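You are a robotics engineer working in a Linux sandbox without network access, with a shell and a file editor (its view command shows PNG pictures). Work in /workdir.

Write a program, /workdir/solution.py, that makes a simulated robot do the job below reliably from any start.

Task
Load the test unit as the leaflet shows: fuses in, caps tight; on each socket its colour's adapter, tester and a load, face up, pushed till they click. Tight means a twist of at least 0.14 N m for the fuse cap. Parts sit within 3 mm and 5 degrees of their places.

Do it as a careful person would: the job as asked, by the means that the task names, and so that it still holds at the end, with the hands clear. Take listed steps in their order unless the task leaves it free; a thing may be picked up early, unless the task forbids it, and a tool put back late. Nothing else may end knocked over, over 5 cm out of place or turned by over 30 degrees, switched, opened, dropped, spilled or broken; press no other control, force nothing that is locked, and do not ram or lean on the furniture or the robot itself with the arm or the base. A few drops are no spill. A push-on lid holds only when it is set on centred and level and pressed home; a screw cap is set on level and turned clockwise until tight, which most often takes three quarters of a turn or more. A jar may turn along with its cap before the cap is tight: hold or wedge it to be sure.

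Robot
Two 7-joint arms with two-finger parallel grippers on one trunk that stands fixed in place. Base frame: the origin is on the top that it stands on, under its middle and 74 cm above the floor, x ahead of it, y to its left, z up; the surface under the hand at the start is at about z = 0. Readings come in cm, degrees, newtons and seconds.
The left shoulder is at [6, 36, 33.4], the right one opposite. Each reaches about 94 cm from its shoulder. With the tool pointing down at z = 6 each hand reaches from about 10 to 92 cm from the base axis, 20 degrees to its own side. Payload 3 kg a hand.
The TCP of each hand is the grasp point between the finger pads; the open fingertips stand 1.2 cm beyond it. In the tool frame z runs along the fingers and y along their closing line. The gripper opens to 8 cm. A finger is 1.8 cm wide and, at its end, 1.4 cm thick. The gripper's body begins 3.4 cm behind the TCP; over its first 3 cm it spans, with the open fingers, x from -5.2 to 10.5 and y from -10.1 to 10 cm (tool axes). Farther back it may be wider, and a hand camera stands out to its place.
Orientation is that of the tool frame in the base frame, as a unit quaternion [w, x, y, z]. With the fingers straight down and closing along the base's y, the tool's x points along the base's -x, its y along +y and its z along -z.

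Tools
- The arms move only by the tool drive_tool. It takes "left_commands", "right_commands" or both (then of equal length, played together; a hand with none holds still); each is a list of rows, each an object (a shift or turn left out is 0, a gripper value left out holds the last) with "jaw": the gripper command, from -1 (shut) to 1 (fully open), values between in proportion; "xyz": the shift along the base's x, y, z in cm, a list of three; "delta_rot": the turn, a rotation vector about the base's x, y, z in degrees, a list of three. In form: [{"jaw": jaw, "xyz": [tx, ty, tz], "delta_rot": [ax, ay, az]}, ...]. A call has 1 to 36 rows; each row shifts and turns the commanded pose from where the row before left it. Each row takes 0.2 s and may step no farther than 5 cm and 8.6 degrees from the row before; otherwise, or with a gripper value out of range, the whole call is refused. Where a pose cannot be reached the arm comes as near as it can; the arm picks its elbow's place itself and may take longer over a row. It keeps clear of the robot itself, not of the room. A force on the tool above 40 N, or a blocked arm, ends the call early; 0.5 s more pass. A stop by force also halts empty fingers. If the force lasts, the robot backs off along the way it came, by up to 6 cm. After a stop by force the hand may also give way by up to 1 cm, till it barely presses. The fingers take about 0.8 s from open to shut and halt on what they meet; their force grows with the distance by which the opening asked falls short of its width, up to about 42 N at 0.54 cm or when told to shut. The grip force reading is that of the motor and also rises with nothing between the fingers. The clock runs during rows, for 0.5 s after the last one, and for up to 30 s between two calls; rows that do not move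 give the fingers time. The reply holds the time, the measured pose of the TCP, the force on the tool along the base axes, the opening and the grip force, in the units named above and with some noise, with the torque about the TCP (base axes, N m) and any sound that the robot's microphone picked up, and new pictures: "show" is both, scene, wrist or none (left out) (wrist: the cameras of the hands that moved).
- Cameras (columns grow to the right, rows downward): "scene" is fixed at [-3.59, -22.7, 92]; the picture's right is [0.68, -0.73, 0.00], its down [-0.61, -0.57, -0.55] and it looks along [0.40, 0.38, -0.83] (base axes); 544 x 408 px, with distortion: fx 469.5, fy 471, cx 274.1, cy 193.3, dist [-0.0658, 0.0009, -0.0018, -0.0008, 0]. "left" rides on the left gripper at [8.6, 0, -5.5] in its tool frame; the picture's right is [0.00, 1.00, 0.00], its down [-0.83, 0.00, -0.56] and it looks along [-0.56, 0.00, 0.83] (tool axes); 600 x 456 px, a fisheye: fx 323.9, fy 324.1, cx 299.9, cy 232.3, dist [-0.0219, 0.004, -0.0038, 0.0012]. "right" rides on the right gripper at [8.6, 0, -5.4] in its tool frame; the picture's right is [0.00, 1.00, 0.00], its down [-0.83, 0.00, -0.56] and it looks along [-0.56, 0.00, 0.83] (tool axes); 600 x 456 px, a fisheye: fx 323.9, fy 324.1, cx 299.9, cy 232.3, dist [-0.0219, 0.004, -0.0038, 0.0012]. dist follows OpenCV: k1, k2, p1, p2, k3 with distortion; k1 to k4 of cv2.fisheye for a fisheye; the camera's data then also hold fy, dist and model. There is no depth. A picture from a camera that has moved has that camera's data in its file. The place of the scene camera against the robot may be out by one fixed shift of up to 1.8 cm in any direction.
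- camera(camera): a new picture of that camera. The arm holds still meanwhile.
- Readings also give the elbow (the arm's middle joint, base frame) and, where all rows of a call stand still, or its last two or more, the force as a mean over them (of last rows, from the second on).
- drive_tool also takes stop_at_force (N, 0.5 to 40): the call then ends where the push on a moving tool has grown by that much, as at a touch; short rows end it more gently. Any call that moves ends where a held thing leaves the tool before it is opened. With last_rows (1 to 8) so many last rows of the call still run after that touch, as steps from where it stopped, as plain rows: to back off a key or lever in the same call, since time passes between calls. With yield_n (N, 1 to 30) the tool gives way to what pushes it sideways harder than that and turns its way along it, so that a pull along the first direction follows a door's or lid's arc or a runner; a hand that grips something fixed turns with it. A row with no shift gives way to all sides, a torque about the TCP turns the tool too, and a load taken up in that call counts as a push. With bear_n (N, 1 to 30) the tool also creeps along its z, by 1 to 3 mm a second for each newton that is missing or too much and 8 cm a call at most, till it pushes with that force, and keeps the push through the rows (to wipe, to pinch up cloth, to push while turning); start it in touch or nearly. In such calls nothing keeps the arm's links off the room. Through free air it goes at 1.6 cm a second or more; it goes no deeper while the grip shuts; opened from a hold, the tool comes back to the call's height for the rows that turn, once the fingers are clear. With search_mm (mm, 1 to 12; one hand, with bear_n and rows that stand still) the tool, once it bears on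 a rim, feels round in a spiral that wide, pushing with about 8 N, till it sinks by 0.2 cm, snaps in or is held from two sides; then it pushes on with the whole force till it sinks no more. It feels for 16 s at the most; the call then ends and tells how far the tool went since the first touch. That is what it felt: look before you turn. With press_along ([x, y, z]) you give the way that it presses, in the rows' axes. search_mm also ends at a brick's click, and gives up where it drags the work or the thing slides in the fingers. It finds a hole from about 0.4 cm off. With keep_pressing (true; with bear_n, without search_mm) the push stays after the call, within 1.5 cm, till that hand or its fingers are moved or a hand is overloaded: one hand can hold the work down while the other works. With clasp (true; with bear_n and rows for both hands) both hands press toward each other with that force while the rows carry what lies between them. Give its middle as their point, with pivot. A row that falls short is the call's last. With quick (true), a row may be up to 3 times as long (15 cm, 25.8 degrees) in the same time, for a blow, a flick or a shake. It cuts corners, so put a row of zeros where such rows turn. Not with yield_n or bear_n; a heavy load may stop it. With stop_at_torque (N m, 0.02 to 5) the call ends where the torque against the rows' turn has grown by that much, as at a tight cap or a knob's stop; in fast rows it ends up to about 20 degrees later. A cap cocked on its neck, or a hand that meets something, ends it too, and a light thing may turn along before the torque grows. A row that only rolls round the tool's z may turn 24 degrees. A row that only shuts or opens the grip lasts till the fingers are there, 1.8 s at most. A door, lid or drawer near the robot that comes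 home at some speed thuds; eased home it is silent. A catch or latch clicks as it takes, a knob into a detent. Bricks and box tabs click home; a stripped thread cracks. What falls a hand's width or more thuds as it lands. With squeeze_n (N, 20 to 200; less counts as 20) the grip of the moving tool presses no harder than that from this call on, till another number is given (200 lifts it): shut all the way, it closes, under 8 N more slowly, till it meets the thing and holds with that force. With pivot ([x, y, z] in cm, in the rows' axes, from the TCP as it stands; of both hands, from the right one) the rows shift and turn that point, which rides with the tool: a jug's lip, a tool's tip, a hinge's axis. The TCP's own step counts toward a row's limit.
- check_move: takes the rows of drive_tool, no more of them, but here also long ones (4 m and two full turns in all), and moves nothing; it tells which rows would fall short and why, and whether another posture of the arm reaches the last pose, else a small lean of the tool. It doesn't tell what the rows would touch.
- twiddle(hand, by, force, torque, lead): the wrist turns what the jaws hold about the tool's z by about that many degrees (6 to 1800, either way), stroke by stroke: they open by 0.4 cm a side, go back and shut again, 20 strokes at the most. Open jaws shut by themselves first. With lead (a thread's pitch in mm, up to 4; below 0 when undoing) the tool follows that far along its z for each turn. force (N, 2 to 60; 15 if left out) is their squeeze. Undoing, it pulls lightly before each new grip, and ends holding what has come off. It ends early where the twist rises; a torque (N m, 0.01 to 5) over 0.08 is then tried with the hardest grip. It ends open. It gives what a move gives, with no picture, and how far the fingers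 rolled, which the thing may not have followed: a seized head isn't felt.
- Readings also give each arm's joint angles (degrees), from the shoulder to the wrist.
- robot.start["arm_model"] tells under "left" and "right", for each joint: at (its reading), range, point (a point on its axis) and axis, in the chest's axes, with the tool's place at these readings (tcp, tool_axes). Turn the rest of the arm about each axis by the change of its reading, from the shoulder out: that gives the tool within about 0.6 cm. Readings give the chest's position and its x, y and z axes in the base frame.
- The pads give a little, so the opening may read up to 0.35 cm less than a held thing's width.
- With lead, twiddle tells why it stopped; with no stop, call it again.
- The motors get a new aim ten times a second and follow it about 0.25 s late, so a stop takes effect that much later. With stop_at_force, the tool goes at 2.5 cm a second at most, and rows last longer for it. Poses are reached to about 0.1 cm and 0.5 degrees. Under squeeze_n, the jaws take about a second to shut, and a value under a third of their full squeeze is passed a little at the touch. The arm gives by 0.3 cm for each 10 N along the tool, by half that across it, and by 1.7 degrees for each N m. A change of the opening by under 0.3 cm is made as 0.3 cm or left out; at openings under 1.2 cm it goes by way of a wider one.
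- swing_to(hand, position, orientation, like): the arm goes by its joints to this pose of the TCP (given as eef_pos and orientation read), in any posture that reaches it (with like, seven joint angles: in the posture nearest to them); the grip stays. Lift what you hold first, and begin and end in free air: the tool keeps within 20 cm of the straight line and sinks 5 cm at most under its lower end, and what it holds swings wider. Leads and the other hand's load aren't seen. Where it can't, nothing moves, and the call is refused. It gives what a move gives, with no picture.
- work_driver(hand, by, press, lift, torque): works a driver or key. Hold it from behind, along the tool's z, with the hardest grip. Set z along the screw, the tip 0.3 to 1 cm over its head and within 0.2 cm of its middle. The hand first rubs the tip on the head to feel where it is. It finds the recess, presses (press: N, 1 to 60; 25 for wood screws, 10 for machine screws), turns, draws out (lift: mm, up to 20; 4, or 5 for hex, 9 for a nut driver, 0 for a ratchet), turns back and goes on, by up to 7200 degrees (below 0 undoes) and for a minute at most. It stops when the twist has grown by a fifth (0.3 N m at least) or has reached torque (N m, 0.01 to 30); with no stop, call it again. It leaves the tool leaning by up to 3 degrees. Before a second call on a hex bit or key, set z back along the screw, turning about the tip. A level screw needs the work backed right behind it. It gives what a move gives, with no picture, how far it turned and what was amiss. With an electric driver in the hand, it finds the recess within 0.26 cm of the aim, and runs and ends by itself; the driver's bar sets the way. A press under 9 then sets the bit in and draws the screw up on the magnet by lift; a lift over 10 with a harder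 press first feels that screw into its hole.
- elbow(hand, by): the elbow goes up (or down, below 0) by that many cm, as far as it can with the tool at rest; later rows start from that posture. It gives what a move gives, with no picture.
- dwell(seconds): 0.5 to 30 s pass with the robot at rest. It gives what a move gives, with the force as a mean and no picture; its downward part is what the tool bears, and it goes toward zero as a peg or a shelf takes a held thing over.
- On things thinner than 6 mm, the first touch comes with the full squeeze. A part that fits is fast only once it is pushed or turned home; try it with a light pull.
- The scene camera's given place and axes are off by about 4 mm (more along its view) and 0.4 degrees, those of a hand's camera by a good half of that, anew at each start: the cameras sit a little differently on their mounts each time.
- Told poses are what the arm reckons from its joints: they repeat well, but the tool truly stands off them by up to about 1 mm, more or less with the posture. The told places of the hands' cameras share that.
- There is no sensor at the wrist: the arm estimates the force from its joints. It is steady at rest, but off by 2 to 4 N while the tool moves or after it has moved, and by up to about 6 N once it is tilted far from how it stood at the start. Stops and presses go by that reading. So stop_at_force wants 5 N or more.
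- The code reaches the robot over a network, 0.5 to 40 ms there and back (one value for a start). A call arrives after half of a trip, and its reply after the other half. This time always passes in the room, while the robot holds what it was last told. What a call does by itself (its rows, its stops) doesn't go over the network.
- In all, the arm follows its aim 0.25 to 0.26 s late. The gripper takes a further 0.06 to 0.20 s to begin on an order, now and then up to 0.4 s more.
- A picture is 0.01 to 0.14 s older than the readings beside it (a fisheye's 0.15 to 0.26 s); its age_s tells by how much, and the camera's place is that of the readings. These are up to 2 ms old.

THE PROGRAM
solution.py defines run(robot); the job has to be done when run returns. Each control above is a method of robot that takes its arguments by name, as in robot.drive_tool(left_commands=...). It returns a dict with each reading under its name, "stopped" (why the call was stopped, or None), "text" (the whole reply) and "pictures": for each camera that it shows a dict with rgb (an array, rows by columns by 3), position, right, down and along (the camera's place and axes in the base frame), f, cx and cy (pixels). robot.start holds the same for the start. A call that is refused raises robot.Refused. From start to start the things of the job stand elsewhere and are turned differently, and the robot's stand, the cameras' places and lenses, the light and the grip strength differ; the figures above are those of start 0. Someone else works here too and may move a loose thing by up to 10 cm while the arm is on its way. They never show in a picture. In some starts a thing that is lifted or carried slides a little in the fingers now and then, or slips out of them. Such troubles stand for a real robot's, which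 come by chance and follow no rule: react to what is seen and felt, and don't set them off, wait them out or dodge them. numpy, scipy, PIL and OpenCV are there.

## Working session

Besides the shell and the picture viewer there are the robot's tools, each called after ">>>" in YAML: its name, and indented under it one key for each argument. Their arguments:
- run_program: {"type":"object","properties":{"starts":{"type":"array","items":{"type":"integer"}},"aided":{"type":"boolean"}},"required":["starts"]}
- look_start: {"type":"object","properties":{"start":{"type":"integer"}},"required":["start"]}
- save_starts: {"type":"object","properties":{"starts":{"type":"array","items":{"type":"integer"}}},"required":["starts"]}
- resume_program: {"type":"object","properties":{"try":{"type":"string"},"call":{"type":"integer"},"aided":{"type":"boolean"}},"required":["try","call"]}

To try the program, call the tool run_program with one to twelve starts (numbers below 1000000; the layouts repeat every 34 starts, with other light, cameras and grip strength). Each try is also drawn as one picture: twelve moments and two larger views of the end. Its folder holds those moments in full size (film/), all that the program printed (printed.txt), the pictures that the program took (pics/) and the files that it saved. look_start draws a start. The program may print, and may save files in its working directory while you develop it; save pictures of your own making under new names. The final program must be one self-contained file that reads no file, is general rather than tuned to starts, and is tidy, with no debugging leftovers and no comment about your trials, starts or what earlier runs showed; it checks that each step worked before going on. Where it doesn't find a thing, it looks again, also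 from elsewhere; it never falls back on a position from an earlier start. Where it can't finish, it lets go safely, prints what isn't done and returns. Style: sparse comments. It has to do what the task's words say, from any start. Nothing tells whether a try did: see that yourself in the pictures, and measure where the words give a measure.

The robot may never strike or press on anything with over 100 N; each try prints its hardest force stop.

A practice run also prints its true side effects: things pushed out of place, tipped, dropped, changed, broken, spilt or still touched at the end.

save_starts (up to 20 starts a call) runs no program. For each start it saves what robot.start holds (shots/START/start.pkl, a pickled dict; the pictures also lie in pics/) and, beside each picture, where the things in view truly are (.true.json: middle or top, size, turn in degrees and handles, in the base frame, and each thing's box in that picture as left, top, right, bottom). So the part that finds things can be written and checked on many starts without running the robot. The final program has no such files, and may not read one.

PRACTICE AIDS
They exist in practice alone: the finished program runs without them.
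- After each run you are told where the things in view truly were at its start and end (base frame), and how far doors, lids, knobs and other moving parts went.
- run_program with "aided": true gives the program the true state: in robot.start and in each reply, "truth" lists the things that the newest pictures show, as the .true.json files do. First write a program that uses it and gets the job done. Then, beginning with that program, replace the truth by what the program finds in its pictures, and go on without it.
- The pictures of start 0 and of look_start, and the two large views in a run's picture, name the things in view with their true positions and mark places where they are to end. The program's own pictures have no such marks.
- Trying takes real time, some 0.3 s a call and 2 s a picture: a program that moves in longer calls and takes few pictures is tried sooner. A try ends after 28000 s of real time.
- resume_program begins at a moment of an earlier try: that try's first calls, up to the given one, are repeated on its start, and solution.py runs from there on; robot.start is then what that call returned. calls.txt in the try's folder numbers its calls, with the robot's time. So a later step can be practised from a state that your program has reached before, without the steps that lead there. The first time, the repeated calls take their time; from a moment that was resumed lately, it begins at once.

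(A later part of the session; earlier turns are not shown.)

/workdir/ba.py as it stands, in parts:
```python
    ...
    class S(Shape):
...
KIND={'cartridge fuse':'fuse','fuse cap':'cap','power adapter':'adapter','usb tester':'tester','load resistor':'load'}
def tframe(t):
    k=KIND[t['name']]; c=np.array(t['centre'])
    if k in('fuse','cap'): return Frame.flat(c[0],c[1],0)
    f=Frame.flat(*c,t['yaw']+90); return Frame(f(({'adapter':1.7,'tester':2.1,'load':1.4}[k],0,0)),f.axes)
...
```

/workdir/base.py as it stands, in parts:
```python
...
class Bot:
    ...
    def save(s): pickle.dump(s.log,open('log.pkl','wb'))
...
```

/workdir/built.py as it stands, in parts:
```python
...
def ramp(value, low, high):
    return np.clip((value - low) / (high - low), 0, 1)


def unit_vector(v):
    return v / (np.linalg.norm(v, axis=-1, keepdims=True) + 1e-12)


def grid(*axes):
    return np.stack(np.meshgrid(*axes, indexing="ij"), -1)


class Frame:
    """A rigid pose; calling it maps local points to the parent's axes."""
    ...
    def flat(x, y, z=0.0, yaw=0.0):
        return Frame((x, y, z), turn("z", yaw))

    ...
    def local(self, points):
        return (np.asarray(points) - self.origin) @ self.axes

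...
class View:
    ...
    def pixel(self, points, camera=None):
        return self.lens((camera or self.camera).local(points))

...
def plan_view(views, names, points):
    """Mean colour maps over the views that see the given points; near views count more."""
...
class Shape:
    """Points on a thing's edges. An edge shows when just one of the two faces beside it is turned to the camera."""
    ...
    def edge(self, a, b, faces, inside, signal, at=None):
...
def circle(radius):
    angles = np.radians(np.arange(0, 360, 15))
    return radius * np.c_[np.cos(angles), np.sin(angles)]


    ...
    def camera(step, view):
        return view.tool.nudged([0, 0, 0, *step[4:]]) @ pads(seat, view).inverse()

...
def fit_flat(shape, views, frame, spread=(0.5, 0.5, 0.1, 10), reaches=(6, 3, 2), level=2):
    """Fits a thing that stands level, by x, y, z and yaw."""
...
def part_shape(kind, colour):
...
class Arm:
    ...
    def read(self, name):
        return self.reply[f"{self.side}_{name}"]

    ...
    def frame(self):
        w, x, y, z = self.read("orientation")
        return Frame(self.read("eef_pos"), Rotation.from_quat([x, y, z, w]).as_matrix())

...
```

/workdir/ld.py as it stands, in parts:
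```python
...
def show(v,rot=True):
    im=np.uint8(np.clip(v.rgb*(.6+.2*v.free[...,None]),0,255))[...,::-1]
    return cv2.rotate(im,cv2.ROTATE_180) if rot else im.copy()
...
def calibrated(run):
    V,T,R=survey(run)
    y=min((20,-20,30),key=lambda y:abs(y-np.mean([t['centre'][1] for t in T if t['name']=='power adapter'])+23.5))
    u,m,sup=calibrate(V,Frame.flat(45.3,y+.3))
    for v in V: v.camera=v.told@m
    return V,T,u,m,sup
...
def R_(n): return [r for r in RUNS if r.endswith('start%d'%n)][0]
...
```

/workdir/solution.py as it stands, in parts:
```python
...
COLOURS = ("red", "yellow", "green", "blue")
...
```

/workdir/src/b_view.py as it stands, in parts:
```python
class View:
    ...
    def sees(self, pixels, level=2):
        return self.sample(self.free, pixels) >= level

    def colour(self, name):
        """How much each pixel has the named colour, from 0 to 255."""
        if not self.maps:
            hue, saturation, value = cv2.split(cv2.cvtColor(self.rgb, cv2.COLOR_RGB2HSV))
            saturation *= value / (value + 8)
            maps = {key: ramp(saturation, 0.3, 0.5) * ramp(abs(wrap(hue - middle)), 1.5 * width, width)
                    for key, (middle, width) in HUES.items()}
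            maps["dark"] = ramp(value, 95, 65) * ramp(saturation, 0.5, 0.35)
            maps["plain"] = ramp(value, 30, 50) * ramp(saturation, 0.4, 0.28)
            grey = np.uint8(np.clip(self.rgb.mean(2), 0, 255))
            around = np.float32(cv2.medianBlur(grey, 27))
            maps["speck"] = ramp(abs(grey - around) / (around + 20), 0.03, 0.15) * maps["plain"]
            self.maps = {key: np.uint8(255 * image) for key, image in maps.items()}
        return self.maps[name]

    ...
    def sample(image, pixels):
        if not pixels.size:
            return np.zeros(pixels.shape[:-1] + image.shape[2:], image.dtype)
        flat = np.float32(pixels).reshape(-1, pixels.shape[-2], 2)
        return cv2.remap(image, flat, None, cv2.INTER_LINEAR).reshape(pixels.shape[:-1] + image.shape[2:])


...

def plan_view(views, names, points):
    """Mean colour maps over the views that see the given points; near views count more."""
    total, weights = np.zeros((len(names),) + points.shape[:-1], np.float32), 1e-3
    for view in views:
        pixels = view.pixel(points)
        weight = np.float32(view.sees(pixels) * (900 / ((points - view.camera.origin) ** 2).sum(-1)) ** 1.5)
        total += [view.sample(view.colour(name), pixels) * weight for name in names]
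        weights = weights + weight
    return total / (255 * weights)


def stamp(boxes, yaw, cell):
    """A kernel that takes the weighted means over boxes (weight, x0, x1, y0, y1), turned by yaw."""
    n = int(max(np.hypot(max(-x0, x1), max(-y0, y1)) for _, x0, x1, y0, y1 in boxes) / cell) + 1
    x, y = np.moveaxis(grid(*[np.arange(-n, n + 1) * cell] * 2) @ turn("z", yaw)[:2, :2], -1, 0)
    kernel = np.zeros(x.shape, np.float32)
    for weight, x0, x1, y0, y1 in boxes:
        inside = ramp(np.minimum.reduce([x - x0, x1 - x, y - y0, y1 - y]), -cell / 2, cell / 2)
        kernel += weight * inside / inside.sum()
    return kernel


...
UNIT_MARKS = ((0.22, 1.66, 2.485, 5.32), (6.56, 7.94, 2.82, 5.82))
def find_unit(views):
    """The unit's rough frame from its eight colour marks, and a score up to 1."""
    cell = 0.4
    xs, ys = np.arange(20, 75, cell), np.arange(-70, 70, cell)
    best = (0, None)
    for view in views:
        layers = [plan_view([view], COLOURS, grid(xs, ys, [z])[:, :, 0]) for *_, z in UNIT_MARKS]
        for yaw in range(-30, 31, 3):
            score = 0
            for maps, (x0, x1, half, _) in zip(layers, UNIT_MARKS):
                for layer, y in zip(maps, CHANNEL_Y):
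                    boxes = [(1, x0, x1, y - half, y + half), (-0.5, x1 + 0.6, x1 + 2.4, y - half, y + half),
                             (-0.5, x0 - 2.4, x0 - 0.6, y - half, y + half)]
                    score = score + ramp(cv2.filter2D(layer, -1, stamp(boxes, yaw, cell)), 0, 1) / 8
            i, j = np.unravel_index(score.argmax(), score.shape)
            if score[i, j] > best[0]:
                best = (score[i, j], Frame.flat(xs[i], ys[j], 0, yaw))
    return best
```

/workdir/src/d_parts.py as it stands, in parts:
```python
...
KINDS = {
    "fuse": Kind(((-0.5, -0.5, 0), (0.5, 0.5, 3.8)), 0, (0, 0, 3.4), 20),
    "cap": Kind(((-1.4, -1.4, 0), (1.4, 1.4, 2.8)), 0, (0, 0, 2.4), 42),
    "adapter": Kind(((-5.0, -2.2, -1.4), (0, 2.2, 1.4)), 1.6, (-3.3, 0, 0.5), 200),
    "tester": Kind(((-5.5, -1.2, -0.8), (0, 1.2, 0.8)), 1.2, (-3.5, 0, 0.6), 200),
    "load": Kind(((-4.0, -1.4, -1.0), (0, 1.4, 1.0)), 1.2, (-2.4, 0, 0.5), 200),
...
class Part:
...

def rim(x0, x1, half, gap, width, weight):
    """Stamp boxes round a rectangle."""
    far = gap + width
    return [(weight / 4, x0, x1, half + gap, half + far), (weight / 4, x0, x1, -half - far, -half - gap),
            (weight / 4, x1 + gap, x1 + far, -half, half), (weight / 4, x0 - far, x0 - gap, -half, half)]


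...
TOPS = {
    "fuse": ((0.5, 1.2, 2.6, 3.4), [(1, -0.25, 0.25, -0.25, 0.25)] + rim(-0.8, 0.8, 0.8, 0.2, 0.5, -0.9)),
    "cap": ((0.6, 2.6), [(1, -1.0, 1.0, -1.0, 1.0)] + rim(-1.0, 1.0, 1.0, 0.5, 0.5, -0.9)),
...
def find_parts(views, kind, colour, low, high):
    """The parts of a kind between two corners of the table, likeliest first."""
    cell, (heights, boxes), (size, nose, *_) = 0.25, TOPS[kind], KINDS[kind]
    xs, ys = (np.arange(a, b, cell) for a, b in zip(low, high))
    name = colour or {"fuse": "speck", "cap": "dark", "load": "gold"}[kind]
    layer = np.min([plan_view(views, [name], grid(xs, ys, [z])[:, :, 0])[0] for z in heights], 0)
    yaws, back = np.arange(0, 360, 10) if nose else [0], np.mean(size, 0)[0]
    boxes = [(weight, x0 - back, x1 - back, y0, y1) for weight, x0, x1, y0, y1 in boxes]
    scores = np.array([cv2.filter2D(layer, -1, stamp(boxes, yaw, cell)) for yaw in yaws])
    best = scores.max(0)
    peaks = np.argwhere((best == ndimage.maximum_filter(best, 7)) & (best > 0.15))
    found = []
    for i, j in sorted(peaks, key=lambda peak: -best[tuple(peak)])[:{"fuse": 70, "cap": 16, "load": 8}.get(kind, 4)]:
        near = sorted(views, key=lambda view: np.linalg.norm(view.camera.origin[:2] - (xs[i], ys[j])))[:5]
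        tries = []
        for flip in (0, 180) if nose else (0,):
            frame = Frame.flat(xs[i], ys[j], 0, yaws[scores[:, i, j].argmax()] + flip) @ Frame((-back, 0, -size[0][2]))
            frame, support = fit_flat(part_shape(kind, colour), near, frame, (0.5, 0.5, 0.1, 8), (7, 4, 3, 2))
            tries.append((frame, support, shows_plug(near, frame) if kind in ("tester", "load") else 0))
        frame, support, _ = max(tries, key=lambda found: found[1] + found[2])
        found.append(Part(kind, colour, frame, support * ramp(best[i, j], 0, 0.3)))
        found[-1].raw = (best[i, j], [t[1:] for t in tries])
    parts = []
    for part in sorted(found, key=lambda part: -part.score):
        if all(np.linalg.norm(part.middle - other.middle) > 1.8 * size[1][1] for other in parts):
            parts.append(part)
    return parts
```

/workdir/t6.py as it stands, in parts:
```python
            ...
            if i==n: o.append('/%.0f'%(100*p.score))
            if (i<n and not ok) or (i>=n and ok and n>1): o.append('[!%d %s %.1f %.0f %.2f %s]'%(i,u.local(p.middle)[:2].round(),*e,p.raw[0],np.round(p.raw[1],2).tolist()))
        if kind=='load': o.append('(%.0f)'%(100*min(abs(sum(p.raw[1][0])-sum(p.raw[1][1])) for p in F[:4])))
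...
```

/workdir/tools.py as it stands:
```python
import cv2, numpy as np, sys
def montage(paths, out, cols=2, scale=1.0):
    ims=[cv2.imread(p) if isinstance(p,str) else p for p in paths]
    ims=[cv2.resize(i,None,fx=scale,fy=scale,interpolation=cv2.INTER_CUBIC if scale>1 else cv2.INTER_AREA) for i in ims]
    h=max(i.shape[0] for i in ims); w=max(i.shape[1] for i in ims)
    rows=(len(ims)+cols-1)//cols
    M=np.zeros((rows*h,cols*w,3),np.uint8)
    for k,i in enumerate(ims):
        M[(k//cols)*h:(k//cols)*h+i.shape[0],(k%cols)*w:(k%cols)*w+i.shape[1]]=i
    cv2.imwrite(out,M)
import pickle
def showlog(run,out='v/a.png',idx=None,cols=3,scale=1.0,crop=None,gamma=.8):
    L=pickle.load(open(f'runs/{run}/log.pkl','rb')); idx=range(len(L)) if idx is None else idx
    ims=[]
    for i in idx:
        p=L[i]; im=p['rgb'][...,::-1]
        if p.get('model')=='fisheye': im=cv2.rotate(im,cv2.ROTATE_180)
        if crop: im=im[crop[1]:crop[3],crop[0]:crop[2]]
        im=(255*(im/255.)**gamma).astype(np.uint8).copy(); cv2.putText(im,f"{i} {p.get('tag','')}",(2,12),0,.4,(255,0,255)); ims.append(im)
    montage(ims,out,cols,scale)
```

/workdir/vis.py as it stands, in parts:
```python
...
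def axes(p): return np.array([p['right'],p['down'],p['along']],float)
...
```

View /workdir/v/a.png

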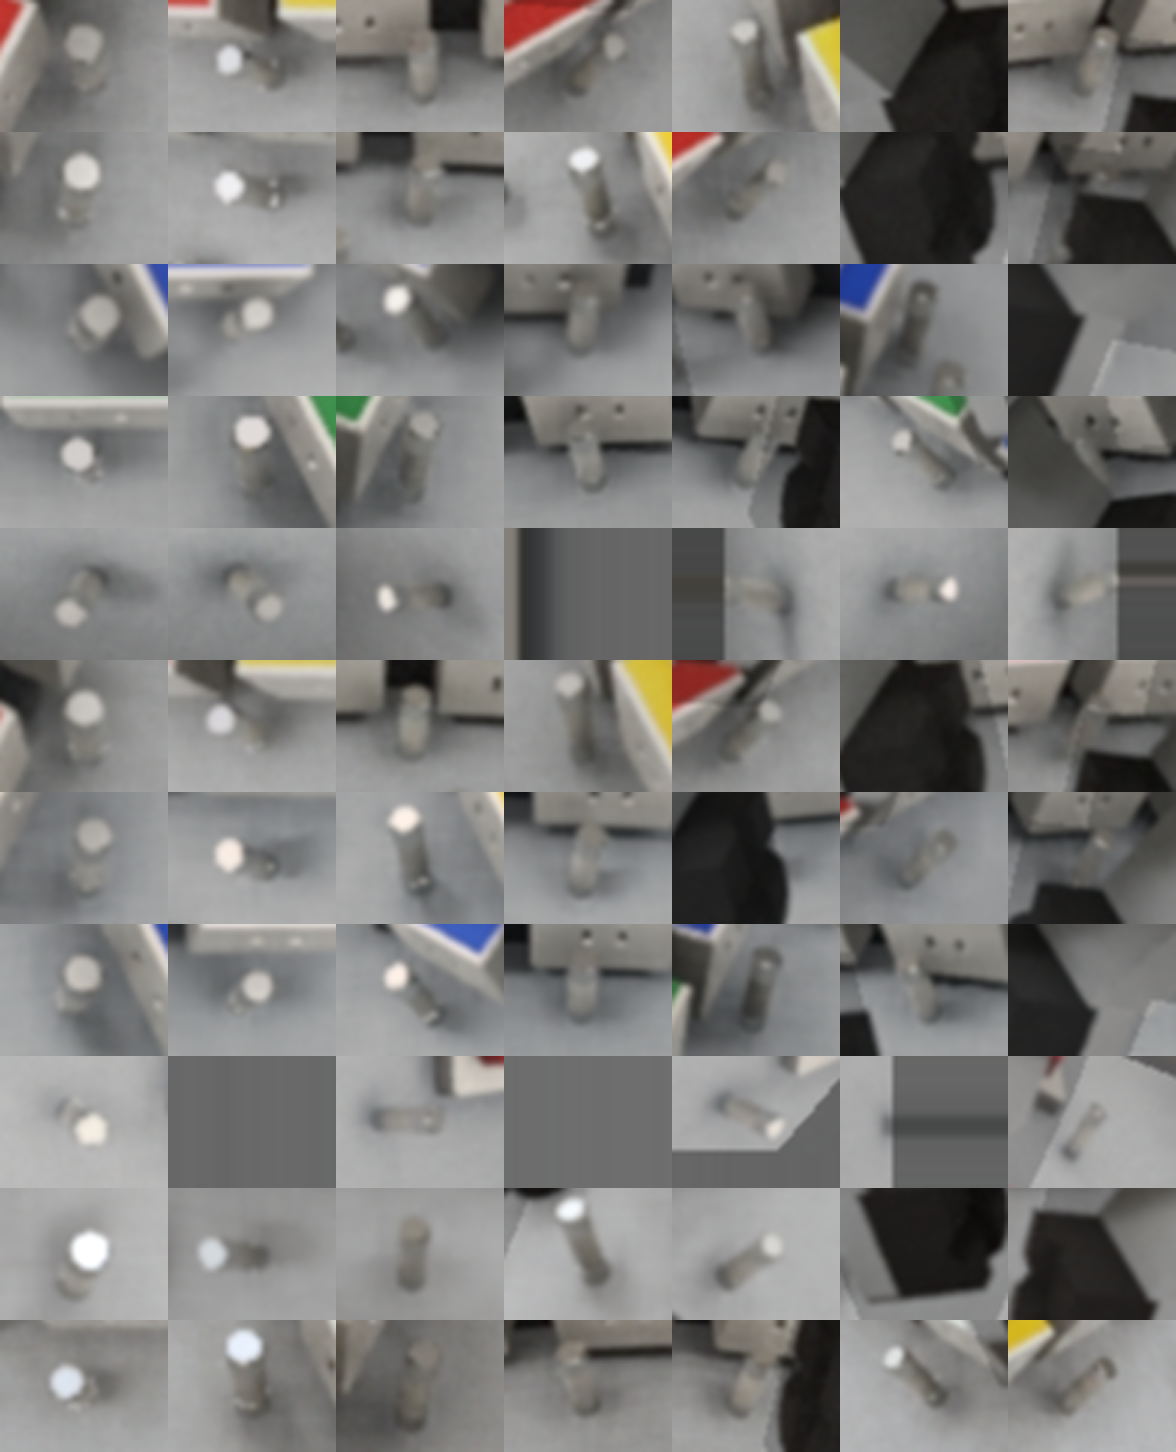

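```bash
cd /workdir && python3 - <<'E'
s=open('src/b_view.py').read()
i=s.index("            grey = np.uint8"); j=s.index("            self.maps = {key")
s=s[:i]+'''            grey = cv2.GaussianBlur(self.rgb.mean(2), (0, 0), 1)
            around = np.min([cv2.dilate(grey, cv2.circle(np.zeros((2 * r + 1,) * 2, np.uint8), (r, r), r, 1))
                             for r in (7, 10, 13)], 0)
            maps["glint"] = ramp(grey / (around + 1), 1.0, 1.15) * ramp(saturation, 0.3, 0.2) * ramp(grey, 80, 120)
'''+s[j:]
s=s.replace("""            maps["plain"] = ramp(value, 30, 50) * ramp(saturation, 0.4, 0.28)\n""","")
open('src/b_view.py','w').write(s)
s=open('src/d_parts.py').read()
s=s.replace("""((0.5, 1.2, 2.6, 3.4), [(1, -0.25, 0.25, -0.25, 0.25)] + rim(-0.8, 0.8, 0.8, 0.2, 0.5, -0.9))""","""((3.8,), [(1, -0.25, 0.25, -0.25, 0.25)])""")
s=s.replace('"fuse": "speck"','"fuse": "glint"').replace('{"fuse": 70,','{"fuse": 20,').replace("(best > 0.15)","(best > 0.1)")
open('src/d_parts.py','w').write(s)
E
cat > t8.py <<'E'
from ld import *
from ba import KIND,tframe
for n in map(int,sys.argv[1:]):
    V,T,u,m,s=calibrated(R_(n)); lo,hi=u.origin[:2]+(-42,-45),u.origin[:2]+(22,45)
    F=find_parts(V,'fuse',None,lo,hi); TT=[tframe(t) for t in T if KIND[t['name']]=='fuse']
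    a=[];b=[]
    for p in F:
        (a if min(np.linalg.norm((f.origin-p.frame.origin)[:2]) for f in TT)<.7 else b).append(p)
    f=lambda p:'%.0f,%.0f'%(p.raw[0]*100,p.raw[1][0][0]*100)
    print(n,*map(f,a),'|',*[f(p)+'@%d,%d'%tuple(u.local(p.middle)[:2]) for p in b[:3]])
E
export OMP_NUM_THREADS=1; python3 t8.py $(seq 0 16) > a.txt & python3 t8.py $(seq 17 33) > b.txt; wait; cat a.txt b.txt
```

```text
0 66,89 59,89 54,82 35,79 | 30,54@-3,-9 31,52@-5,-22 26,60@-20,-18
1 59,93 70,91 59,82 57,78 | 60,53@-29,35 37,52@-41,-22 35,52@-7,-32
2 70,88 60,86 61,83 51,78 | 59,55@-29,35 29,51@-20,-25 34,47@-9,-32
3 51,88 71,84 66,81 50,76 | 33,53@-22,-26 43,52@-29,35 46,51@0,-30
4 57,75 52,75 46,74 56,63 | 36,52@-29,35 34,52@-4,-20 32,44@-31,38
5 53,77 60,72 76,70 73,66 | 30,62@-25,-19 33,44@0,-20 25,53@-30,37
6 56,88 60,86 66,83 | 32,52@-21,-27 65,52@-29,35 23,56@-25,-11
7 56,88 70,76 28,79 37,71 | 34,67@-20,-23 33,65@-30,37 38,58@-22,-28
8 50,89 74,86 63,85 43,84 | 63,61@-29,35 32,52@0,-9 29,54@-18,-22
9 58,89 62,86 41,80 | 31,54@-7,-18 33,52@-5,-24 32,50@0,-18
10 54,85 70,83 59,79 | 40,58@4,-33 30,54@0,-17 27,51@-20,-22
11 66,86 66,79 54,78 23,81 | 34,63@-22,-24 63,49@-29,35 35,46@-17,-29
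12 49,93 59,87 50,77 48,72 | 32,70@-23,-22 51,48@-41,22 36,48@-4,-29
13 60,84 60,83 55,77 62,76 | 35,57@-23,-27 60,51@-29,35 31,50@-25,-19
14 60,89 64,88 81,84 61,71 | 65,59@-29,35 40,57@-2,-33 32,54@-5,-24
15 33,93 53,87 46,87 66,72 | 20,62@-21,-24 26,45@-41,22 21,52@-19,-11
16 57,88 36,85 70,78 70,73 | 31,52@-5,-23 39,52@-29,35 30,52@-8,-10
17 63,83 41,74 57,72 39,67 | 61,56@-29,35 37,51@-2,-9 31,50@0,-17
18 68,88 53,84 76,80 49,74 | 61,56@-29,35 29,53@-4,-22 32,51@-4,-21
19 37,83 73,78 57,75 88,66 | 37,52@-9,-11 32,49@-7,-23 30,47@-16,-28
20 47,90 63,83 67,79 54,68 | 63,54@-29,35 32,49@-6,-23 33,42@-8,-11
21 54,87 77,84 53,82 65,76 | 31,60@-29,35 28,56@-3,-9 32,50@-4,-16
22 64,87 63,86 61,75 22,61 | 52,51@0,-33 34,50@0,-18 40,49@-41,22
23 77,88 47,82 66,80 52,79 | 34,51@0,-21 35,49@-21,-28 28,50@-28,-11
24 51,88 73,87 67,84 | 51,53@-41,22 28,53@0,-11 24,54@-29,35
25 65,85 78,85 65,85 40,83 | 30,57@4,-29 26,59@-21,-22 38,48@0,-18
26 72,84 56,79 32,77 65,73 | 33,51@0,-18 36,49@-3,-33 55,48@-30,35
27 56,82 60,76 49,74 | 40,53@-5,-33 50,49@-29,35 37,45@-4,-26
28 58,86 70,84 55,81 | 31,56@-19,-22 32,54@-8,-33 43,50@-29,35
29 44,88 67,79 64,75 51,70 | 55,49@-29,35 36,48@-19,-31 30,45@-19,-24
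30 55,86 | 35,56@-24,-22 34,49@-31,38 62,46@-29,35
31 60,75 50,66 50,64 | 32,52@-27,-19 28,54@-31,38 33,46@-6,-24
32 52,78 63,75 61,75 55,72 | 29,55@-17,-22 39,51@-6,-22 31,48@-27,-18
33 61,86 64,83 64,80 52,79 | 42,54@-29,35 32,52@-7,-23 33,50@0,-29
```

```bash
cd /workdir && cat > t7.py <<'E'
from ld import *
from ba import KIND,tframe
ims=[]
for n in (6,9,10,24,27,28,30,31):
    V,T,u,m,s=calibrated(R_(n)); lo,hi=u.origin[:2]+(-42,-45),u.origin[:2]+(22,45); F=find_parts(V,'fuse',None,lo,hi)
    for t in T:
        if KIND[t['name']]!='fuse': continue
        f=tframe(t)
        if any(np.linalg.norm(p.frame.origin-f.origin)<.7 for p in F): continue
        near=sorted(V,key=lambda v:np.linalg.norm(v.camera.origin[:2]-f.origin[:2]))
        print(n,u.local(f.origin),t['centre'][2],fit_flat(part_shape('fuse',None),near[:5],f,(.5,.5,.1,8),(3,2))[1],plan_view(V,['glint'],f([[(0,0,3.8)]])))
        for v in near[:7]:
            p=np.int32(v.pixel(f([(0,0,1.9)]))[0]); im=np.uint8(255*np.clip(v.rgb/230,0,1)**.8*(.6+.2*v.free[...,None]))[...,::-1]
            ims.append(cv2.rotate(cv2.resize(cv2.getRectSubPix(im.copy(),(56,44),tuple(map(float,p))),None,fx=3,fy=3,interpolation=cv2.INTER_CUBIC),cv2.ROTATE_180))
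montage(ims,'v/a.png',7)
E
python3 t7.py
```

```text
6 [ 3.3  21.23  0.  ] 1.9 0.8004454805244855 [[[0.02]]]
9 [-38.7   -3.98   0.  ] 1.9 0.7437815991827512 [[[0.]]]
10 [ 8.58 25.55  0.  ] 1.9 0.8076850393817429 [[[0.]]]
24 [ 9.2 28.7  0. ] 1.9 0.8750490200246939 [[[0.]]]
27 [-35.93  14.21   0.  ] 1.9 0.5860095444055046 [[[0.1]]]
28 [ 7.71 24.8   0.  ] 1.9 0.790812904483363 [[[0.]]]
30 [10.81 33.16  0.  ] 1.9 0.7651331956932608 [[[0.]]]
30 [ 4.89 27.07  0.  ] 1.9 0.7128562425585437 [[[0.]]]
30 [-22.41  24.43   0.  ] 2.1 0.7956855682540501 [[[0.01]]]
31 [ 4.18 24.57  0.  ] 1.9 0.8131673743593157 [[[0.12]]]
```

View /workdir/v/a.png

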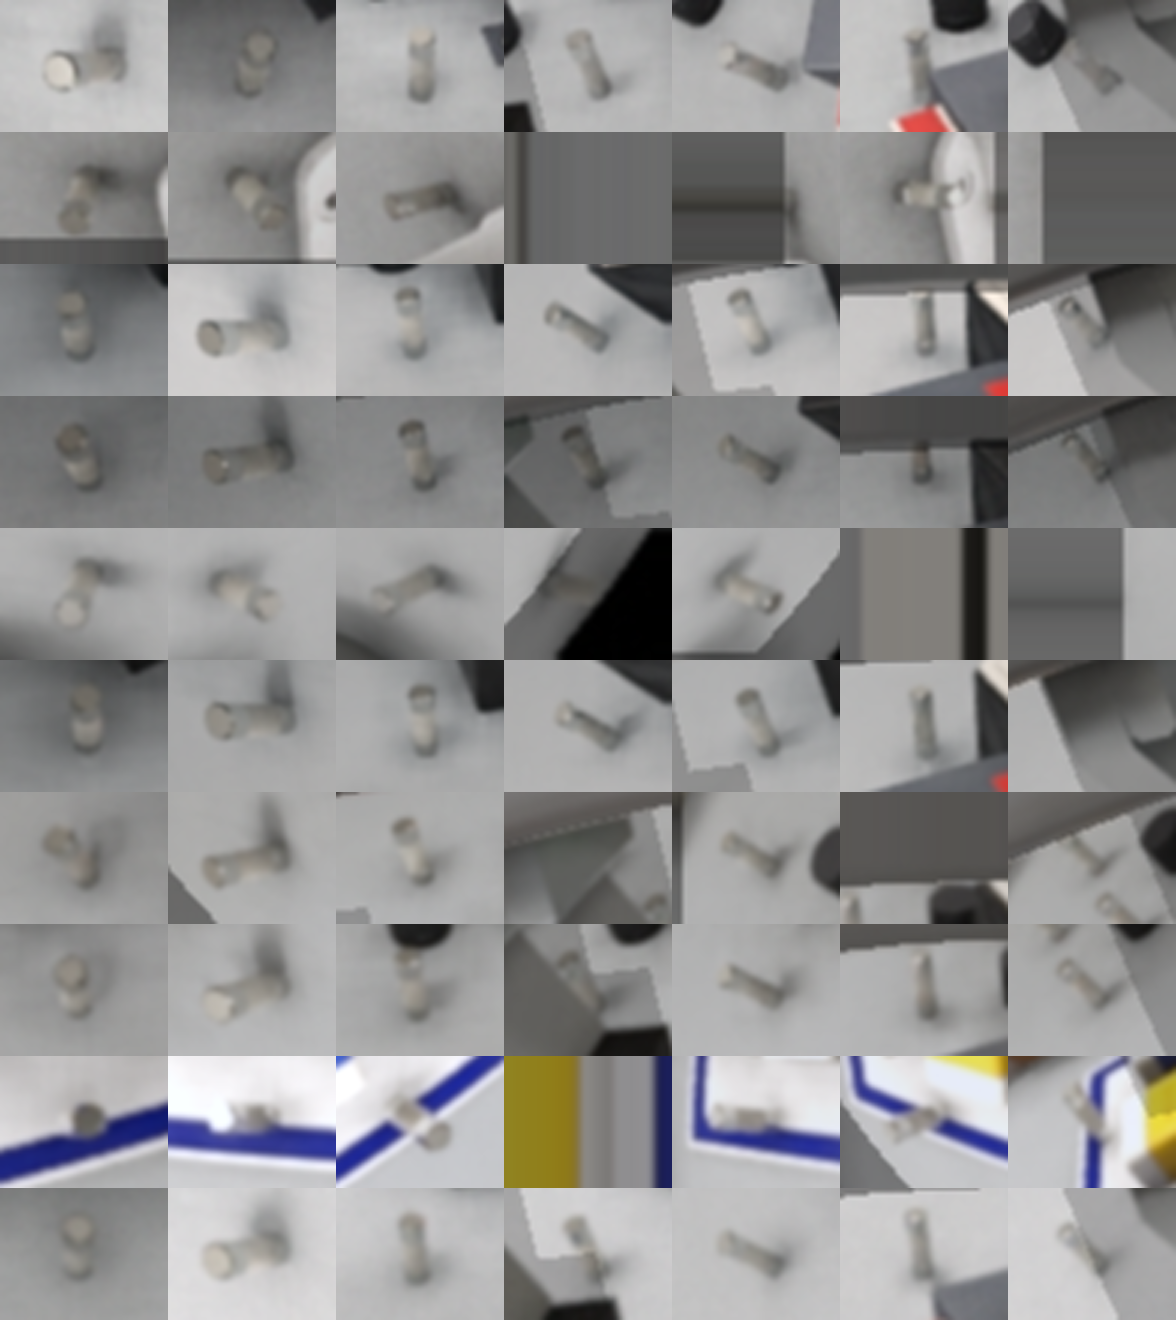

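```bash
cd /workdir && python3 - <<'E'
s=open('src/b_view.py').read()
s=s.replace("""            self.maps = {key""","""            around = np.float32(cv2.medianBlur(np.uint8(grey.clip(0, 255)), 27))
            maps["plain"] = ramp(value, 40, 60) * ramp(saturation, 0.35, 0.22)
            maps["speck"] = ramp(abs(grey - around) / (around + 20), 0.03, 0.15) * maps["plain"]
            self.maps = {key""")
open('src/b_view.py','w').write(s)
E
cat > t8.py <<'E'
from ld import *
from ba import KIND,tframe
OUT=[]
def feats(near,fr):
    zs=np.linspace(.5,3.5,7); R=[];W=[];PL=[];S=[];E=[]
    for v in near:
        side=unit_vector(np.cross(v.camera.origin-fr.origin,(0,0,1)))
        P=fr.origin+zs[:,None,None]*np.array([0,0,1])+np.array([-1.1,-.85,-.2,0,.2,.85,1.1])[:,None]*side
        px=v.pixel(P); ok=v.sees(px).all(1)
        if ok.sum()<3: continue
        c=v.sample(v.rgb,px)[ok]; l,m,r=c[:,:2].mean(1),c[:,2:5].mean(1),c[:,5:].mean(1); light=m.mean(1)+20
        n=lambda a:np.linalg.norm(a,axis=1)/1.73
        R.append(ramp((np.minimum(n(m-l),n(m-r))-.5*n(l-r))/light,0,.08).mean())
        w=lambda a:(a[:,0]-a[:,2])/(a.mean(1)+20)
        W.append(ramp(w(m)-np.maximum(w(l),w(r)),0,.04).mean())
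        PL.append(v.sample(v.colour('plain'),px)[ok][:,2:5].mean()/255)
        S.append(ramp(n(l-r)/light,.25,.05).mean())
    return [np.mean(x) if len(x) else 0 for x in(R,W,PL,S)]+[len(R)]
for n in map(int,sys.argv[2:]):
    V,T,u,m,s=calibrated(R_(n)); lo,hi=u.origin[:2]+(-42,-45),u.origin[:2]+(22,45); TT=[tframe(t) for t in T if KIND[t['name']]=='fuse']
    cell=.25; xs,ys=(np.arange(a,b,cell) for a,b in zip(lo,hi)); G=lambda z:grid(xs,ys,[z])[:,:,0]
    sp=np.min([plan_view(V,['speck'],G(z))[0] for z in(.5,1.2,2.6,3.4)],0); gl=plan_view(V,['glint'],G(3.8))[0]
    a=cv2.filter2D(sp,-1,stamp([(1,-.25,.25,-.25,.25)]+rim(-.8,.8,.8,.2,.5,-.9),0,cell)); b=cv2.filter2D(gl,-1,stamp([(1,-.25,.25,-.25,.25)],0,cell))
    best=a+b
    peaks=sorted(np.argwhere((best==ndimage.maximum_filter(best,7))&(best>.1)),key=lambda p:-best[tuple(p)])[:100]
    for rank,(i,j) in enumerate(peaks):
        near=sorted([v for v in V if v.sees(v.pixel(np.array([[xs[i],ys[j],2]])))[0]],key=lambda v:np.linalg.norm(v.camera.origin[:2]-(xs[i],ys[j])))[:5]
        if not near: continue
        fr,sup=fit_flat(part_shape('fuse',None),near,Frame.flat(xs[i],ys[j]),(.4,.4,.1,8),(4,3,2))
        e=min(np.linalg.norm((f.origin-fr.origin)[:2]) for f in TT)
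        OUT.append([n,e,*u.local(fr.origin)[:2],rank,a[i,j],b[i,j],sup,*feats(near,fr)])
np.save(sys.argv[1],OUT)
E
export OMP_NUM_THREADS=1; python3 t8.py fa $(seq 0 16) & python3 t8.py fb $(seq 17 33); wait
cat > t9.py <<'E'
import numpy as np
np.set_printoptions(precision=2,suppress=True,linewidth=200)
A=np.vstack([np.load('fa.npy'),np.load('fb.npy')]); pos=A[:,1]<.6; neg=A[:,1]>1.5
print(pos.sum(),neg.sum(),[int(pos[A[:,0]==n].sum()) for n in range(34)])
print('rank a b sup ridge warm plain sides n'); print(np.percentile(A[pos,4:],[0,2,10,50,100],axis=0)); print(np.percentile(A[neg,4:],[50,90,99,100],axis=0))
from scipy.optimize import minimize
X=np.c_[A[:,5:12],np.ones(len(A))]
f=lambda w:np.logaddexp(0,-X[pos]@w).sum()*5+np.logaddexp(0,X[neg]@w).sum()+.02*w[:-1]@w[:-1]
w=minimize(f,np.zeros(X.shape[1])).x; print(w); s=X@w
print(np.c_[A[pos],s[pos]][np.argsort(s[pos])[:6]]); print(np.c_[A[neg],s[neg]][np.argsort(-s[neg])[:6]])
E
python3 t9.py
```

```text
135 3264 [4, 4, 4, 4, 4, 4, 4, 4, 4, 3, 4, 4, 4, 4, 4, 4, 4, 4, 4, 4, 4, 4, 4, 4, 4, 4, 4, 4, 4, 4, 4, 4, 4, 4]
rank a b sup ridge warm plain sides n
[[ 0.    0.13  0.    0.45  0.18  0.28  0.84  0.07  3.  ]
 [ 0.    0.22  0.    0.6   0.28  0.53  0.93  0.16  4.  ]
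 [ 0.    0.37  0.33  0.71  0.48  0.72  0.99  0.31  4.4 ]
 [ 2.    0.56  0.57  0.81  0.75  0.89  1.    0.72  5.  ]
 [70.    0.8   0.88  0.92  1.    0.99  1.    0.99  5.  ]]
[[51.    0.32  0.    0.39  0.22  0.07  0.92  0.2   4.  ]
 [90.    0.49  0.22  0.51  0.5   0.34  1.    0.48  5.  ]
 [99.    0.65  0.41  0.62  0.78  0.66  1.    0.86  5.  ]
 [99.    0.83  0.73  0.74  1.    0.92  1.    0.97  5.  ]]
[  1.13   3.13  21.56  -0.18   7.32   7.49   7.96 -28.12]
[[ 30.     0.47   4.8   26.62  28.     0.49   0.     0.45   0.76   0.56   1.     0.77   5.    -0.44]
 [ 26.     0.15   0.85  -7.59   6.     0.4    0.3    0.75   0.5    0.28   0.93   0.15   5.    -0.37]
 [ 27.     0.38 -35.56  14.16  70.     0.3    0.     0.45   0.57   0.85   1.     0.61   4.     0.38]
 [ 30.     0.15 -22.39  24.57  10.     0.58   0.01   0.76   0.18   0.75   1.     0.07   5.     2.37]
 [ 13.     0.3   -0.88 -12.64   9.     0.13   0.55   0.77   0.66   0.46   0.9    0.29   5.     2.6 ]
 [ 14.     0.15  -1.05 -14.38   4.     0.3    0.61   0.72   0.33   0.62   1.     0.21   5.     3.33]]
[[  4.    16.86  -5.22 -12.76   4.     0.44   0.3    0.42   0.62   0.7    0.96   0.68   5.    -0.05]
 [ 29.    17.23 -22.39   9.32  72.     0.29   0.     0.42   0.69   0.58   0.89   0.93   5.    -0.52]
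 [ 19.    27.67 -23.42 -44.05  12.     0.56   0.05   0.57   0.84   0.85   1.     0.11   2.    -0.55]
 [ 29.    14.09 -22.38   5.65  85.     0.27   0.     0.43   0.68   0.59   0.86   0.89   5.    -0.7 ]
 [  2.     5.22  -8.63 -14.08  11.     0.38   0.22   0.46   0.64   0.61   0.97   0.59   5.    -0.81]
 [ 10.    36.6  -23.57 -44.01   9.     0.55   0.06   0.57   0.8    0.86   1.     0.06   2.    -0.86]]
```

```bash
cd /workdir && python3 - <<'E'
s=open('src/d_parts.py').read()
i=s.index("def rim(")
s=s[:i]+'''def block(length, width, gap, weight):
    """A stamp for a filled rectangle with nothing round it."""
    x, y = length / 2, width / 2
    rim = [(-x, x, y + gap, y + gap + 0.7), (-x, x, -y - gap - 0.7, -y - gap),
           (x + gap, x + gap + 0.7, -y, y), (-x - gap - 0.7, -x - gap, -y, y)]
    return [(1, 0.2 - x, x - 0.2, 0.2 - y, y - 0.2)] + [(-weight / 4, *box) for box in rim]


def blobs(views, kind, colour, xs, ys, cell):
    """Per place on the table, how much it looks like the middle of a part, and at which yaw."""
    def layer(name, *heights):
        return np.min([plan_view(views, name, grid(xs, ys, [z])[:, :, 0]) for z in heights], 0)

    if kind == "fuse":
        image, boxes = layer("speck", 0.5, 1.2, 2.6, 3.4) + layer("glint", 3.8), block(0.9, 0.9, 0.5, 0.9)
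    elif kind == "cap":
        image, boxes = layer("dark", 0.6, 2.6), block(2.3, 2.3, 0.35, 0.9)
    elif kind == "adapter":
        image, boxes = layer(colour, 2.9), block(3.7, 4.3, 0.4, 1.6)
    elif kind == "tester":
        image, boxes = layer(colour, 1.6), block(5.7, 2.6, 0.4, 1.2) + [(-0.6, -1.25, 1.25, -0.5, 0.5)]
    else:
        image, boxes = layer("gold", 1.6), block(4.0, 2.8, 0.4, 1.6)
    scores = np.array([cv2.filter2D(image, -1, stamp(boxes, yaw, cell))
                       for yaw in range(0, 180 if KINDS[kind].nose else 1, 10)])
    return scores.max(0), 10 * scores.argmax(0)


def shows_plug(views, frame):
    """How well the tip of a USB plug shows in front of a part."""
    tip, corners = Shape(), [(0.5, -0.6, 0.22), (1.2, -0.6, 0.22), (1.2, 0.6, 0.22), (0.5, 0.6, 0.22)]
    for a, b in zip(corners, corners[1:]):
        tip.edge(a, b, ((0, 0, 1), (0, 0, 0)), (0.8, 0, 0.22), "any", (0.2, 0.4, 0.6, 0.8))
    return fit_flat(tip, views, frame, (0.1, 0.05, 0.05, 1), (2, 2))[1]


def shows_glass(views, frame):
    """How much a rod looks like a fuse: pale, warmer in tone than what lies beside it, and standing free."""
    marks = []
    for view in views:
        side = unit_vector(np.cross(view.camera.origin - frame.origin, frame.axes[:, 2]))
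        axis = frame(np.outer(np.linspace(0.5, 3.5, 7), (0, 0, 1)))
        pixels = view.pixel(axis[:, None] + np.outer((-1.1, -0.85, -0.2, 0.2, 0.85, 1.1), side))
        left, rod, right = view.sample(view.rgb, pixels).reshape(7, 3, 2, 3).mean(2).transpose(1, 0, 2)
        warmth = [(strip[:, 0] - strip[:, 2]) / (strip.mean(1) + 20) for strip in (left, rod, right)]
        warm = ramp(warmth[1] - np.maximum(warmth[0], warmth[2]), 0, 0.04)
        alone = ramp(abs(left - right).mean(1) / (rod.mean(1) + 20), 0.25, 0.05)
        pale = view.sample(view.colour("plain"), pixels)[:, 2:4].mean(1) / 255
        marks += list(((warm + alone) / 2 + (pale - 1))[view.sees(pixels).all(1)])
    return np.mean(marks or [0])


def find_parts(views, kind, colour, low, high):
    """The parts of a kind between two corners of the table, likeliest first."""
    cell, (size, nose, *_) = 0.25, KINDS[kind]
    xs, ys = (np.arange(a, b, cell) for a, b in zip(low, high))
    strength, yaws = blobs(views, kind, colour, xs, ys, cell)
    peaks = np.argwhere((strength == ndimage.maximum_filter(strength, 7)) & (strength > 0.08))
    peaks = sorted(peaks, key=lambda peak: -strength[tuple(peak)])[:{"fuse": 80, "cap": 24, "load": 8}.get(kind, 3)]
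    found = []
    for i, j in peaks:
        place = np.array([xs[i], ys[j], -size[0][2]])
        near = [view for view in views if view.sees(view.pixel(place[None]))[0]]
        near = sorted(near, key=lambda view: np.linalg.norm(view.camera.origin - place))[:5]
        tries = []
        for flip in range(0, 360, {"adapter": 90, "tester": 180, "load": 180}.get(kind, 360)) if near else ():
            front = 1.85 if kind == "adapter" else -np.mean(size, 0)[0]
            frame = Frame.flat(*place, yaws[i, j] + flip) @ Frame((front, 0, 0))
            frame, score = fit_flat(part_shape(kind, colour), near, frame, (0.5, 0.5, 0.1, 8), (7, 4, 3, 2))
            if kind == "fuse":
                score = 0.6 * score + 0.4 * shows_glass(near, frame) + 0.1 * plan_view(near, "glint", frame([[0, 0, 3.8]]))[0]
            plug = shows_plug(near, frame) if kind in ("tester", "load") else 0
            tries.append((score + plug, Part(kind, colour, frame, score * ramp(strength[i, j], -0.1, 0.2))))
        found += [max(tries, key=lambda one: one[0])[1]] if tries else []
    parts = []
    for part in sorted(found, key=lambda part: -part.score):
        if all(np.linalg.norm(part.middle - other.middle) > 1.8 * size[1][1] for other in parts):
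            parts.append(part)
    return parts


'''
open('src/d_parts.py','w').write(s)
s=open('src/b_view.py').read()
i=s.index("def plan_view"); j=s.index("def stamp")
s=s[:i]+'''def plan_view(views, name, points):
    """The mean of a colour map over the views that see the given points; near views count more."""
    total, weights = 0, 1e-3
    for view in views:
        pixels = view.pixel(points)
        weight = np.float32(view.sees(pixels) * (900 / ((points - view.camera.origin) ** 2).sum(-1)) ** 1.5)
        total, weights = total + view.sample(view.colour(name), pixels) * weight, weights + weight
    return total / (255 * weights)


'''+s[j:]
s=s.replace("layers = [plan_view([view], COLOURS, grid(xs, ys, [z])[:, :, 0]) for *_, z in UNIT_MARKS]","layers = [[plan_view([view], name, grid(xs, ys, [z])[:, :, 0]) for name in COLOURS] for *_, z in UNIT_MARKS]")
open('src/b_view.py','w').write(s)
s=open('t6.py').read()
s=s.replace("'[!%d %s %.1f %.0f %.2f %s]'%(i,u.local(p.middle)[:2].round(),*e,p.raw[0],np.round(p.raw[1],2).tolist())","'[!%d %s %.1f %.0f]'%(i,u.local(p.middle)[:2].round(),*e)")
s='\n'.join(l for l in s.split('\n') if 'p.raw' not in l)
open('t6.py','w').write(s)
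E
export OMP_NUM_THREADS=1; python3 t6.py $(seq 0 16) > a.txt & python3 t6.py $(seq 17 33) > b.txt; wait; cat a.txt b.txt
```

```text
0 f 80/53 c 90/40 l 79/36 ar83/29 ay82/37 ag87/20 ab80/17 tr89/20 ty77/19 tg78/18 tb75/10 7s
1 f 90/50 c 63/46 l 76/39 ar85/27 ay69/30 ag83/20 ab77/26 tr79/13 ty82/46 tg72/14 tb81/22 8s
2 f 80/51 c 84/41 l 79/35 ar87/27 ay79/35 ag84/20 ab82/19 tr87/22 ty71/16 tg83/14 tb84/15 8s
3 f 79/51 c 92/53 l 68/34 ar85/32 ay83/40 ag83/20 ab79/25 tr74/11 ty84/17 tg74/12 tb75/13 7s
4 f 79/63 c 74/44 l 64/32 ar69/27 ay63/23 ag60/18 ab62/20 tr70/23 ty67/21 tg75/13 tb77/16 7s
5 f 70/51 c 74/40 l 73/28 ar62/31 ay57/30 ag72/16 ab64/26 tr78/21 ty71/16 tg62/19 tb69/13 7s
6 f 85/48 c 96/47 l 88/31 ar87/31 ay86/34 ag90/20 ab85/21 tr80/10 ty87/14 tg75/15 tb74/24 7s
7 f 81/46 c 91/47 l 71/44 ar81/32 ay81/36 ag83/15 ab77/18 tr62/20 ty80/14 tg68/10 tb84/13 7s
8 f 90/48 c 94/38 l 60/41 ar83/34 ay87/30 ag85/17 ab82/22 tr91/18 ty92/13 tg82/13 tb80/13 7s
9 f 74/51 c 90/43 l 77/22 ar81/33 ay75/29 ag82/22 ab77/22 tr81/11 ty71/47 tg76/16 tb77/16 7s
10 f 78/55 c 58/46 l 75/24 ar80/27 ay69/46 ag68/18 ab72/20 tr82/29 ty85/52 tg78/16 tb90/12 7s
11 f 78/48 c 85/47 l 74/38 ar75/29 ay84/34 ag82/17 ab81/21 tr79/19 ty85/18 tg70/10 tb71/9 7s
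12 f 84/51 c 84/44 l 79/31 ar80/27 ay72/30 ag80/22 ab72/23 tr82/23 ty83/18 tg76/16 tb85/18 6s
13 f 64/45 c 75/38 l 71/24 ar71/28 ay61/27 ag74/15 ab75/17 tr70/19 ty77/16 tg74/15 tb72/21 7s
14 f 68/50 c 88/45 l 66/21 ar84/28 ay76/39 ag87/17 ab80/18 tr69/17 ty85/48 tg83/13 tb79/13 7s
15 f 71/53 c 93/40 l 86/26 ar76/28 ay72/33 ag83/22 ab78/19 tr80/17 ty87/17 tg78/11 tb80/12 8s
16 f 76/56 c 86/46 l 72/42 ar81/33 ay83/33 ag87/21 ab80/22 tr79/19 ty79/21 tg74/11 tb72/14 7s
17 f 75/46 c 41[!3 [ 11. -21.] 23.4 0]/41 l 79/27 ar69/27 ay62/40 ag66/22 ab71/22 tr82/19 ty71/16 tg76/15 tb75/24 7s
18 f 70/44 c 63/46 l 76/29 ar75/28 ay69/32 ag65/20 ab68/22 tr85/20 ty86/19 tg81/16 tb78/12 8s
19 f 82/55 c 78/45 l 57/33 ar79/29 ay67/33 ag69/20 ab71/23 tr73/21 ty73/42 tg67/17 tb74/14 8s
20 f 87/51 c 88/43 l 79/30 ar84/29 ay73/32 ag71/19 ab65/15 tr79/16 ty81/21 tg80/16 tb75/15 7s
21 f 80/49 c 90/45 l 78/32 ar81/27 ay75/35 ag72/15 ab76/14 tr79/18 ty68/35 tg83/12 tb76/20 8s
22 f 72/46 c 83/42 l 78/28 ar66/26 ay63/34 ag68/21 ab60/16 tr80/21 ty79/41 tg74/16 tb76/20 8s
23 f 71/49 c 94/40 l 87/48 ar83/28 ay72/29 ag60/20 ab66/21 tr88/22 ty92/18 tg83/13 tb72/13 8s
24 f 81/51 c 88/43 l 70/37 ar87/26 ay81/36 ag88/19 ab81/20 tr86/21 ty87/19 tg77/11 tb93/15 7s
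25 f 89/55 c 85/44 l 80/38 ar80/28 ay79/30 ag77/20 ab74/16 tr82/20 ty82/19 tg75/17 tb88/10 7s
26 f 60/49 c 86/42 l 78/34 ar77/34 ay80/33 ag80/18 ab80/19 tr76/20 ty82/47 tg78/15 tb83/21 8s
27 f 68/48 c 73/39 l 73/30 ar73/24 ay54/28 ag65/18 ab56/17 tr73/17 ty74/16 tg72/16 tb67/11 6s
28 f 80/45 c 90/46 l 78/34 ar72/30 ay84/40 ag82/18 ab85/19 tr79/19 ty77/41 tg80/11 tb82/21 7s
29 f 78/53 c 87/43 l 75/29 ar67/29 ay71/36 ag79/14 ab66/19 tr71/19 ty72/13 tg71/17 tb75/11 7s
30 f 61/43 c 89/38 l 71/23 ar81/26 ay74/32 ag82/16 ab72/21 tr72/15 ty78/17 tg76/14 tb69/14 8s
31 f 69/51 c 91/42 l 73/37 ar78/32 ay65/34 ag70/18 ab72/20 tr67/21 ty70/36 tg63/16 tb67/16 8s
32 f 79/54 c 79/41 l 63/40 ar68/33 ay73/28 ag81/15 ab74/17 tr77/18 ty75/49 tg64/10 tb77/25 7s
33 f 77/49 c 77/42 l 78/36 ar78/27 ay69/36 ag72/16 ab72/19 tr71/19 ty73/40 tg70/16 tb73/15 7s
```

```bash
cd /workdir && cat > t7.py <<'E'
from ld import *
ims=[]
for n in (17,10,1,18):
    V,T,u,m,s=calibrated(R_(n)); AP=pickle.load(open('det/%s.pkl'%R_(n),'rb'))[0]
    f=[F for k,c,F,s in AP if k=='cap'][-1] if n!=17 else Frame.flat(15.9,-55.7)
    near=sorted(V,key=lambda v:np.linalg.norm(v.camera.origin[:2]-f.origin[:2]))
    print(n,u.local(f.origin),fit_flat(part_shape('cap',None),near[:5],f,(.5,.5,.1,8),(3,2))[1],plan_view(V,'dark',f([[(0,0,2.6),(0,0,.6)]])))
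    for v in near[:6]:
        p=np.int32(v.pixel(f([(0,0,1.4)]))[0]); im=np.uint8(255*np.clip(v.rgb/230,0,1)**.8*(.6+.2*v.free[...,None]))[...,::-1]
        ims.append(cv2.rotate(cv2.resize(cv2.getRectSubPix(im.copy(),(100,80),tuple(map(float,p))),None,fx=2,fy=2,interpolation=cv2.INTER_CUBIC),cv2.ROTATE_180))
montage(ims,'v/a.png',6)
E
python3 t7.py
```

```text
17 [-29.2 -35.8   0. ] 0.8510094061631173 [[0.99 0.98]]
10 [15.81 25.49  0.17] 0.7037911050573795 [[0.83 0.72]]
1 [16.73 27.89  0.05] 0.6986959564282181 [[0.84 0.84]]
18 [ 7.11 37.56  0.06] 0.7482921296518782 [[1. 1.]]
```

View /workdir/v/a.png

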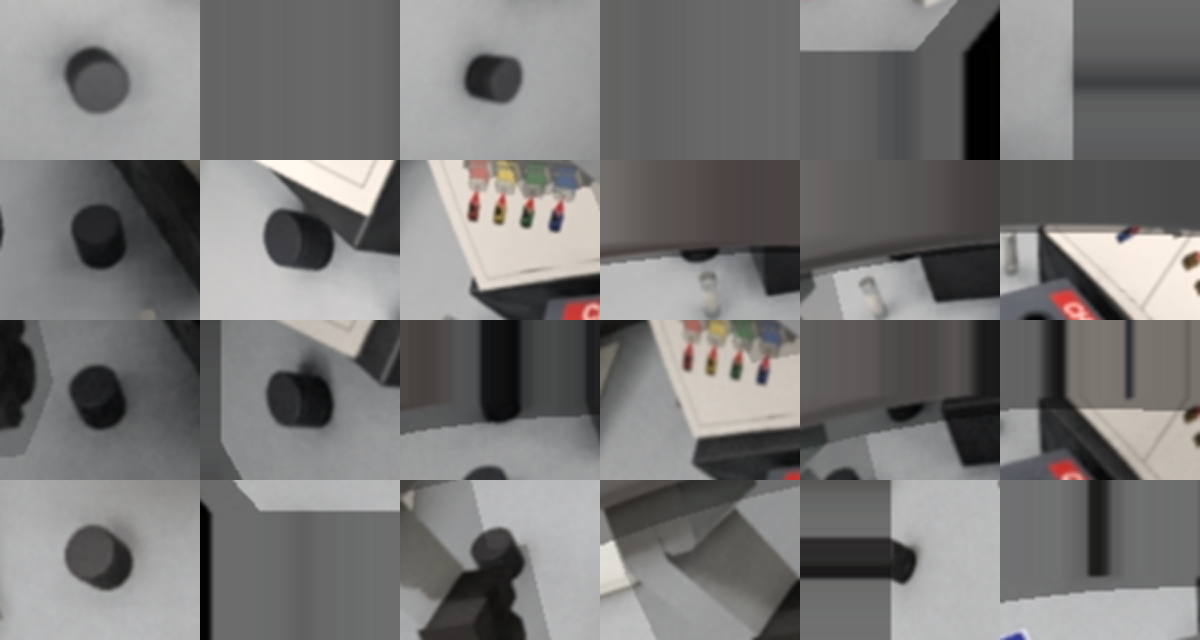

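```bash
cd /workdir && cat > t7.py <<'E'
from ld import *
V,T,u,m,s=calibrated(R_(17)); AP=pickle.load(open('det/%s.pkl'%R_(17),'rb'))[0]
print([(u.local(F.origin)[:2],round(s,2)) for k,c,F,s in AP if k=='cap'],[t['centre'] for t in T if 'cap' in t['name']])
montage([show(v) for v in V],'v/a.png',3,.8)
E
python3 t7.py
```

```text
[(array([-15.17,  -2.25]), np.float32(0.96)), (array([-33.03,  12.29]), np.float32(0.83)), (array([-29.2 , -35.67]), np.float32(0.82)), (array([ 10.61, -21.08]), np.float32(0.41))] [[42.9, -21.3, 1.4], [29.9, -22.2, 1.4], [15.9, -55.7, 1.4]]
```

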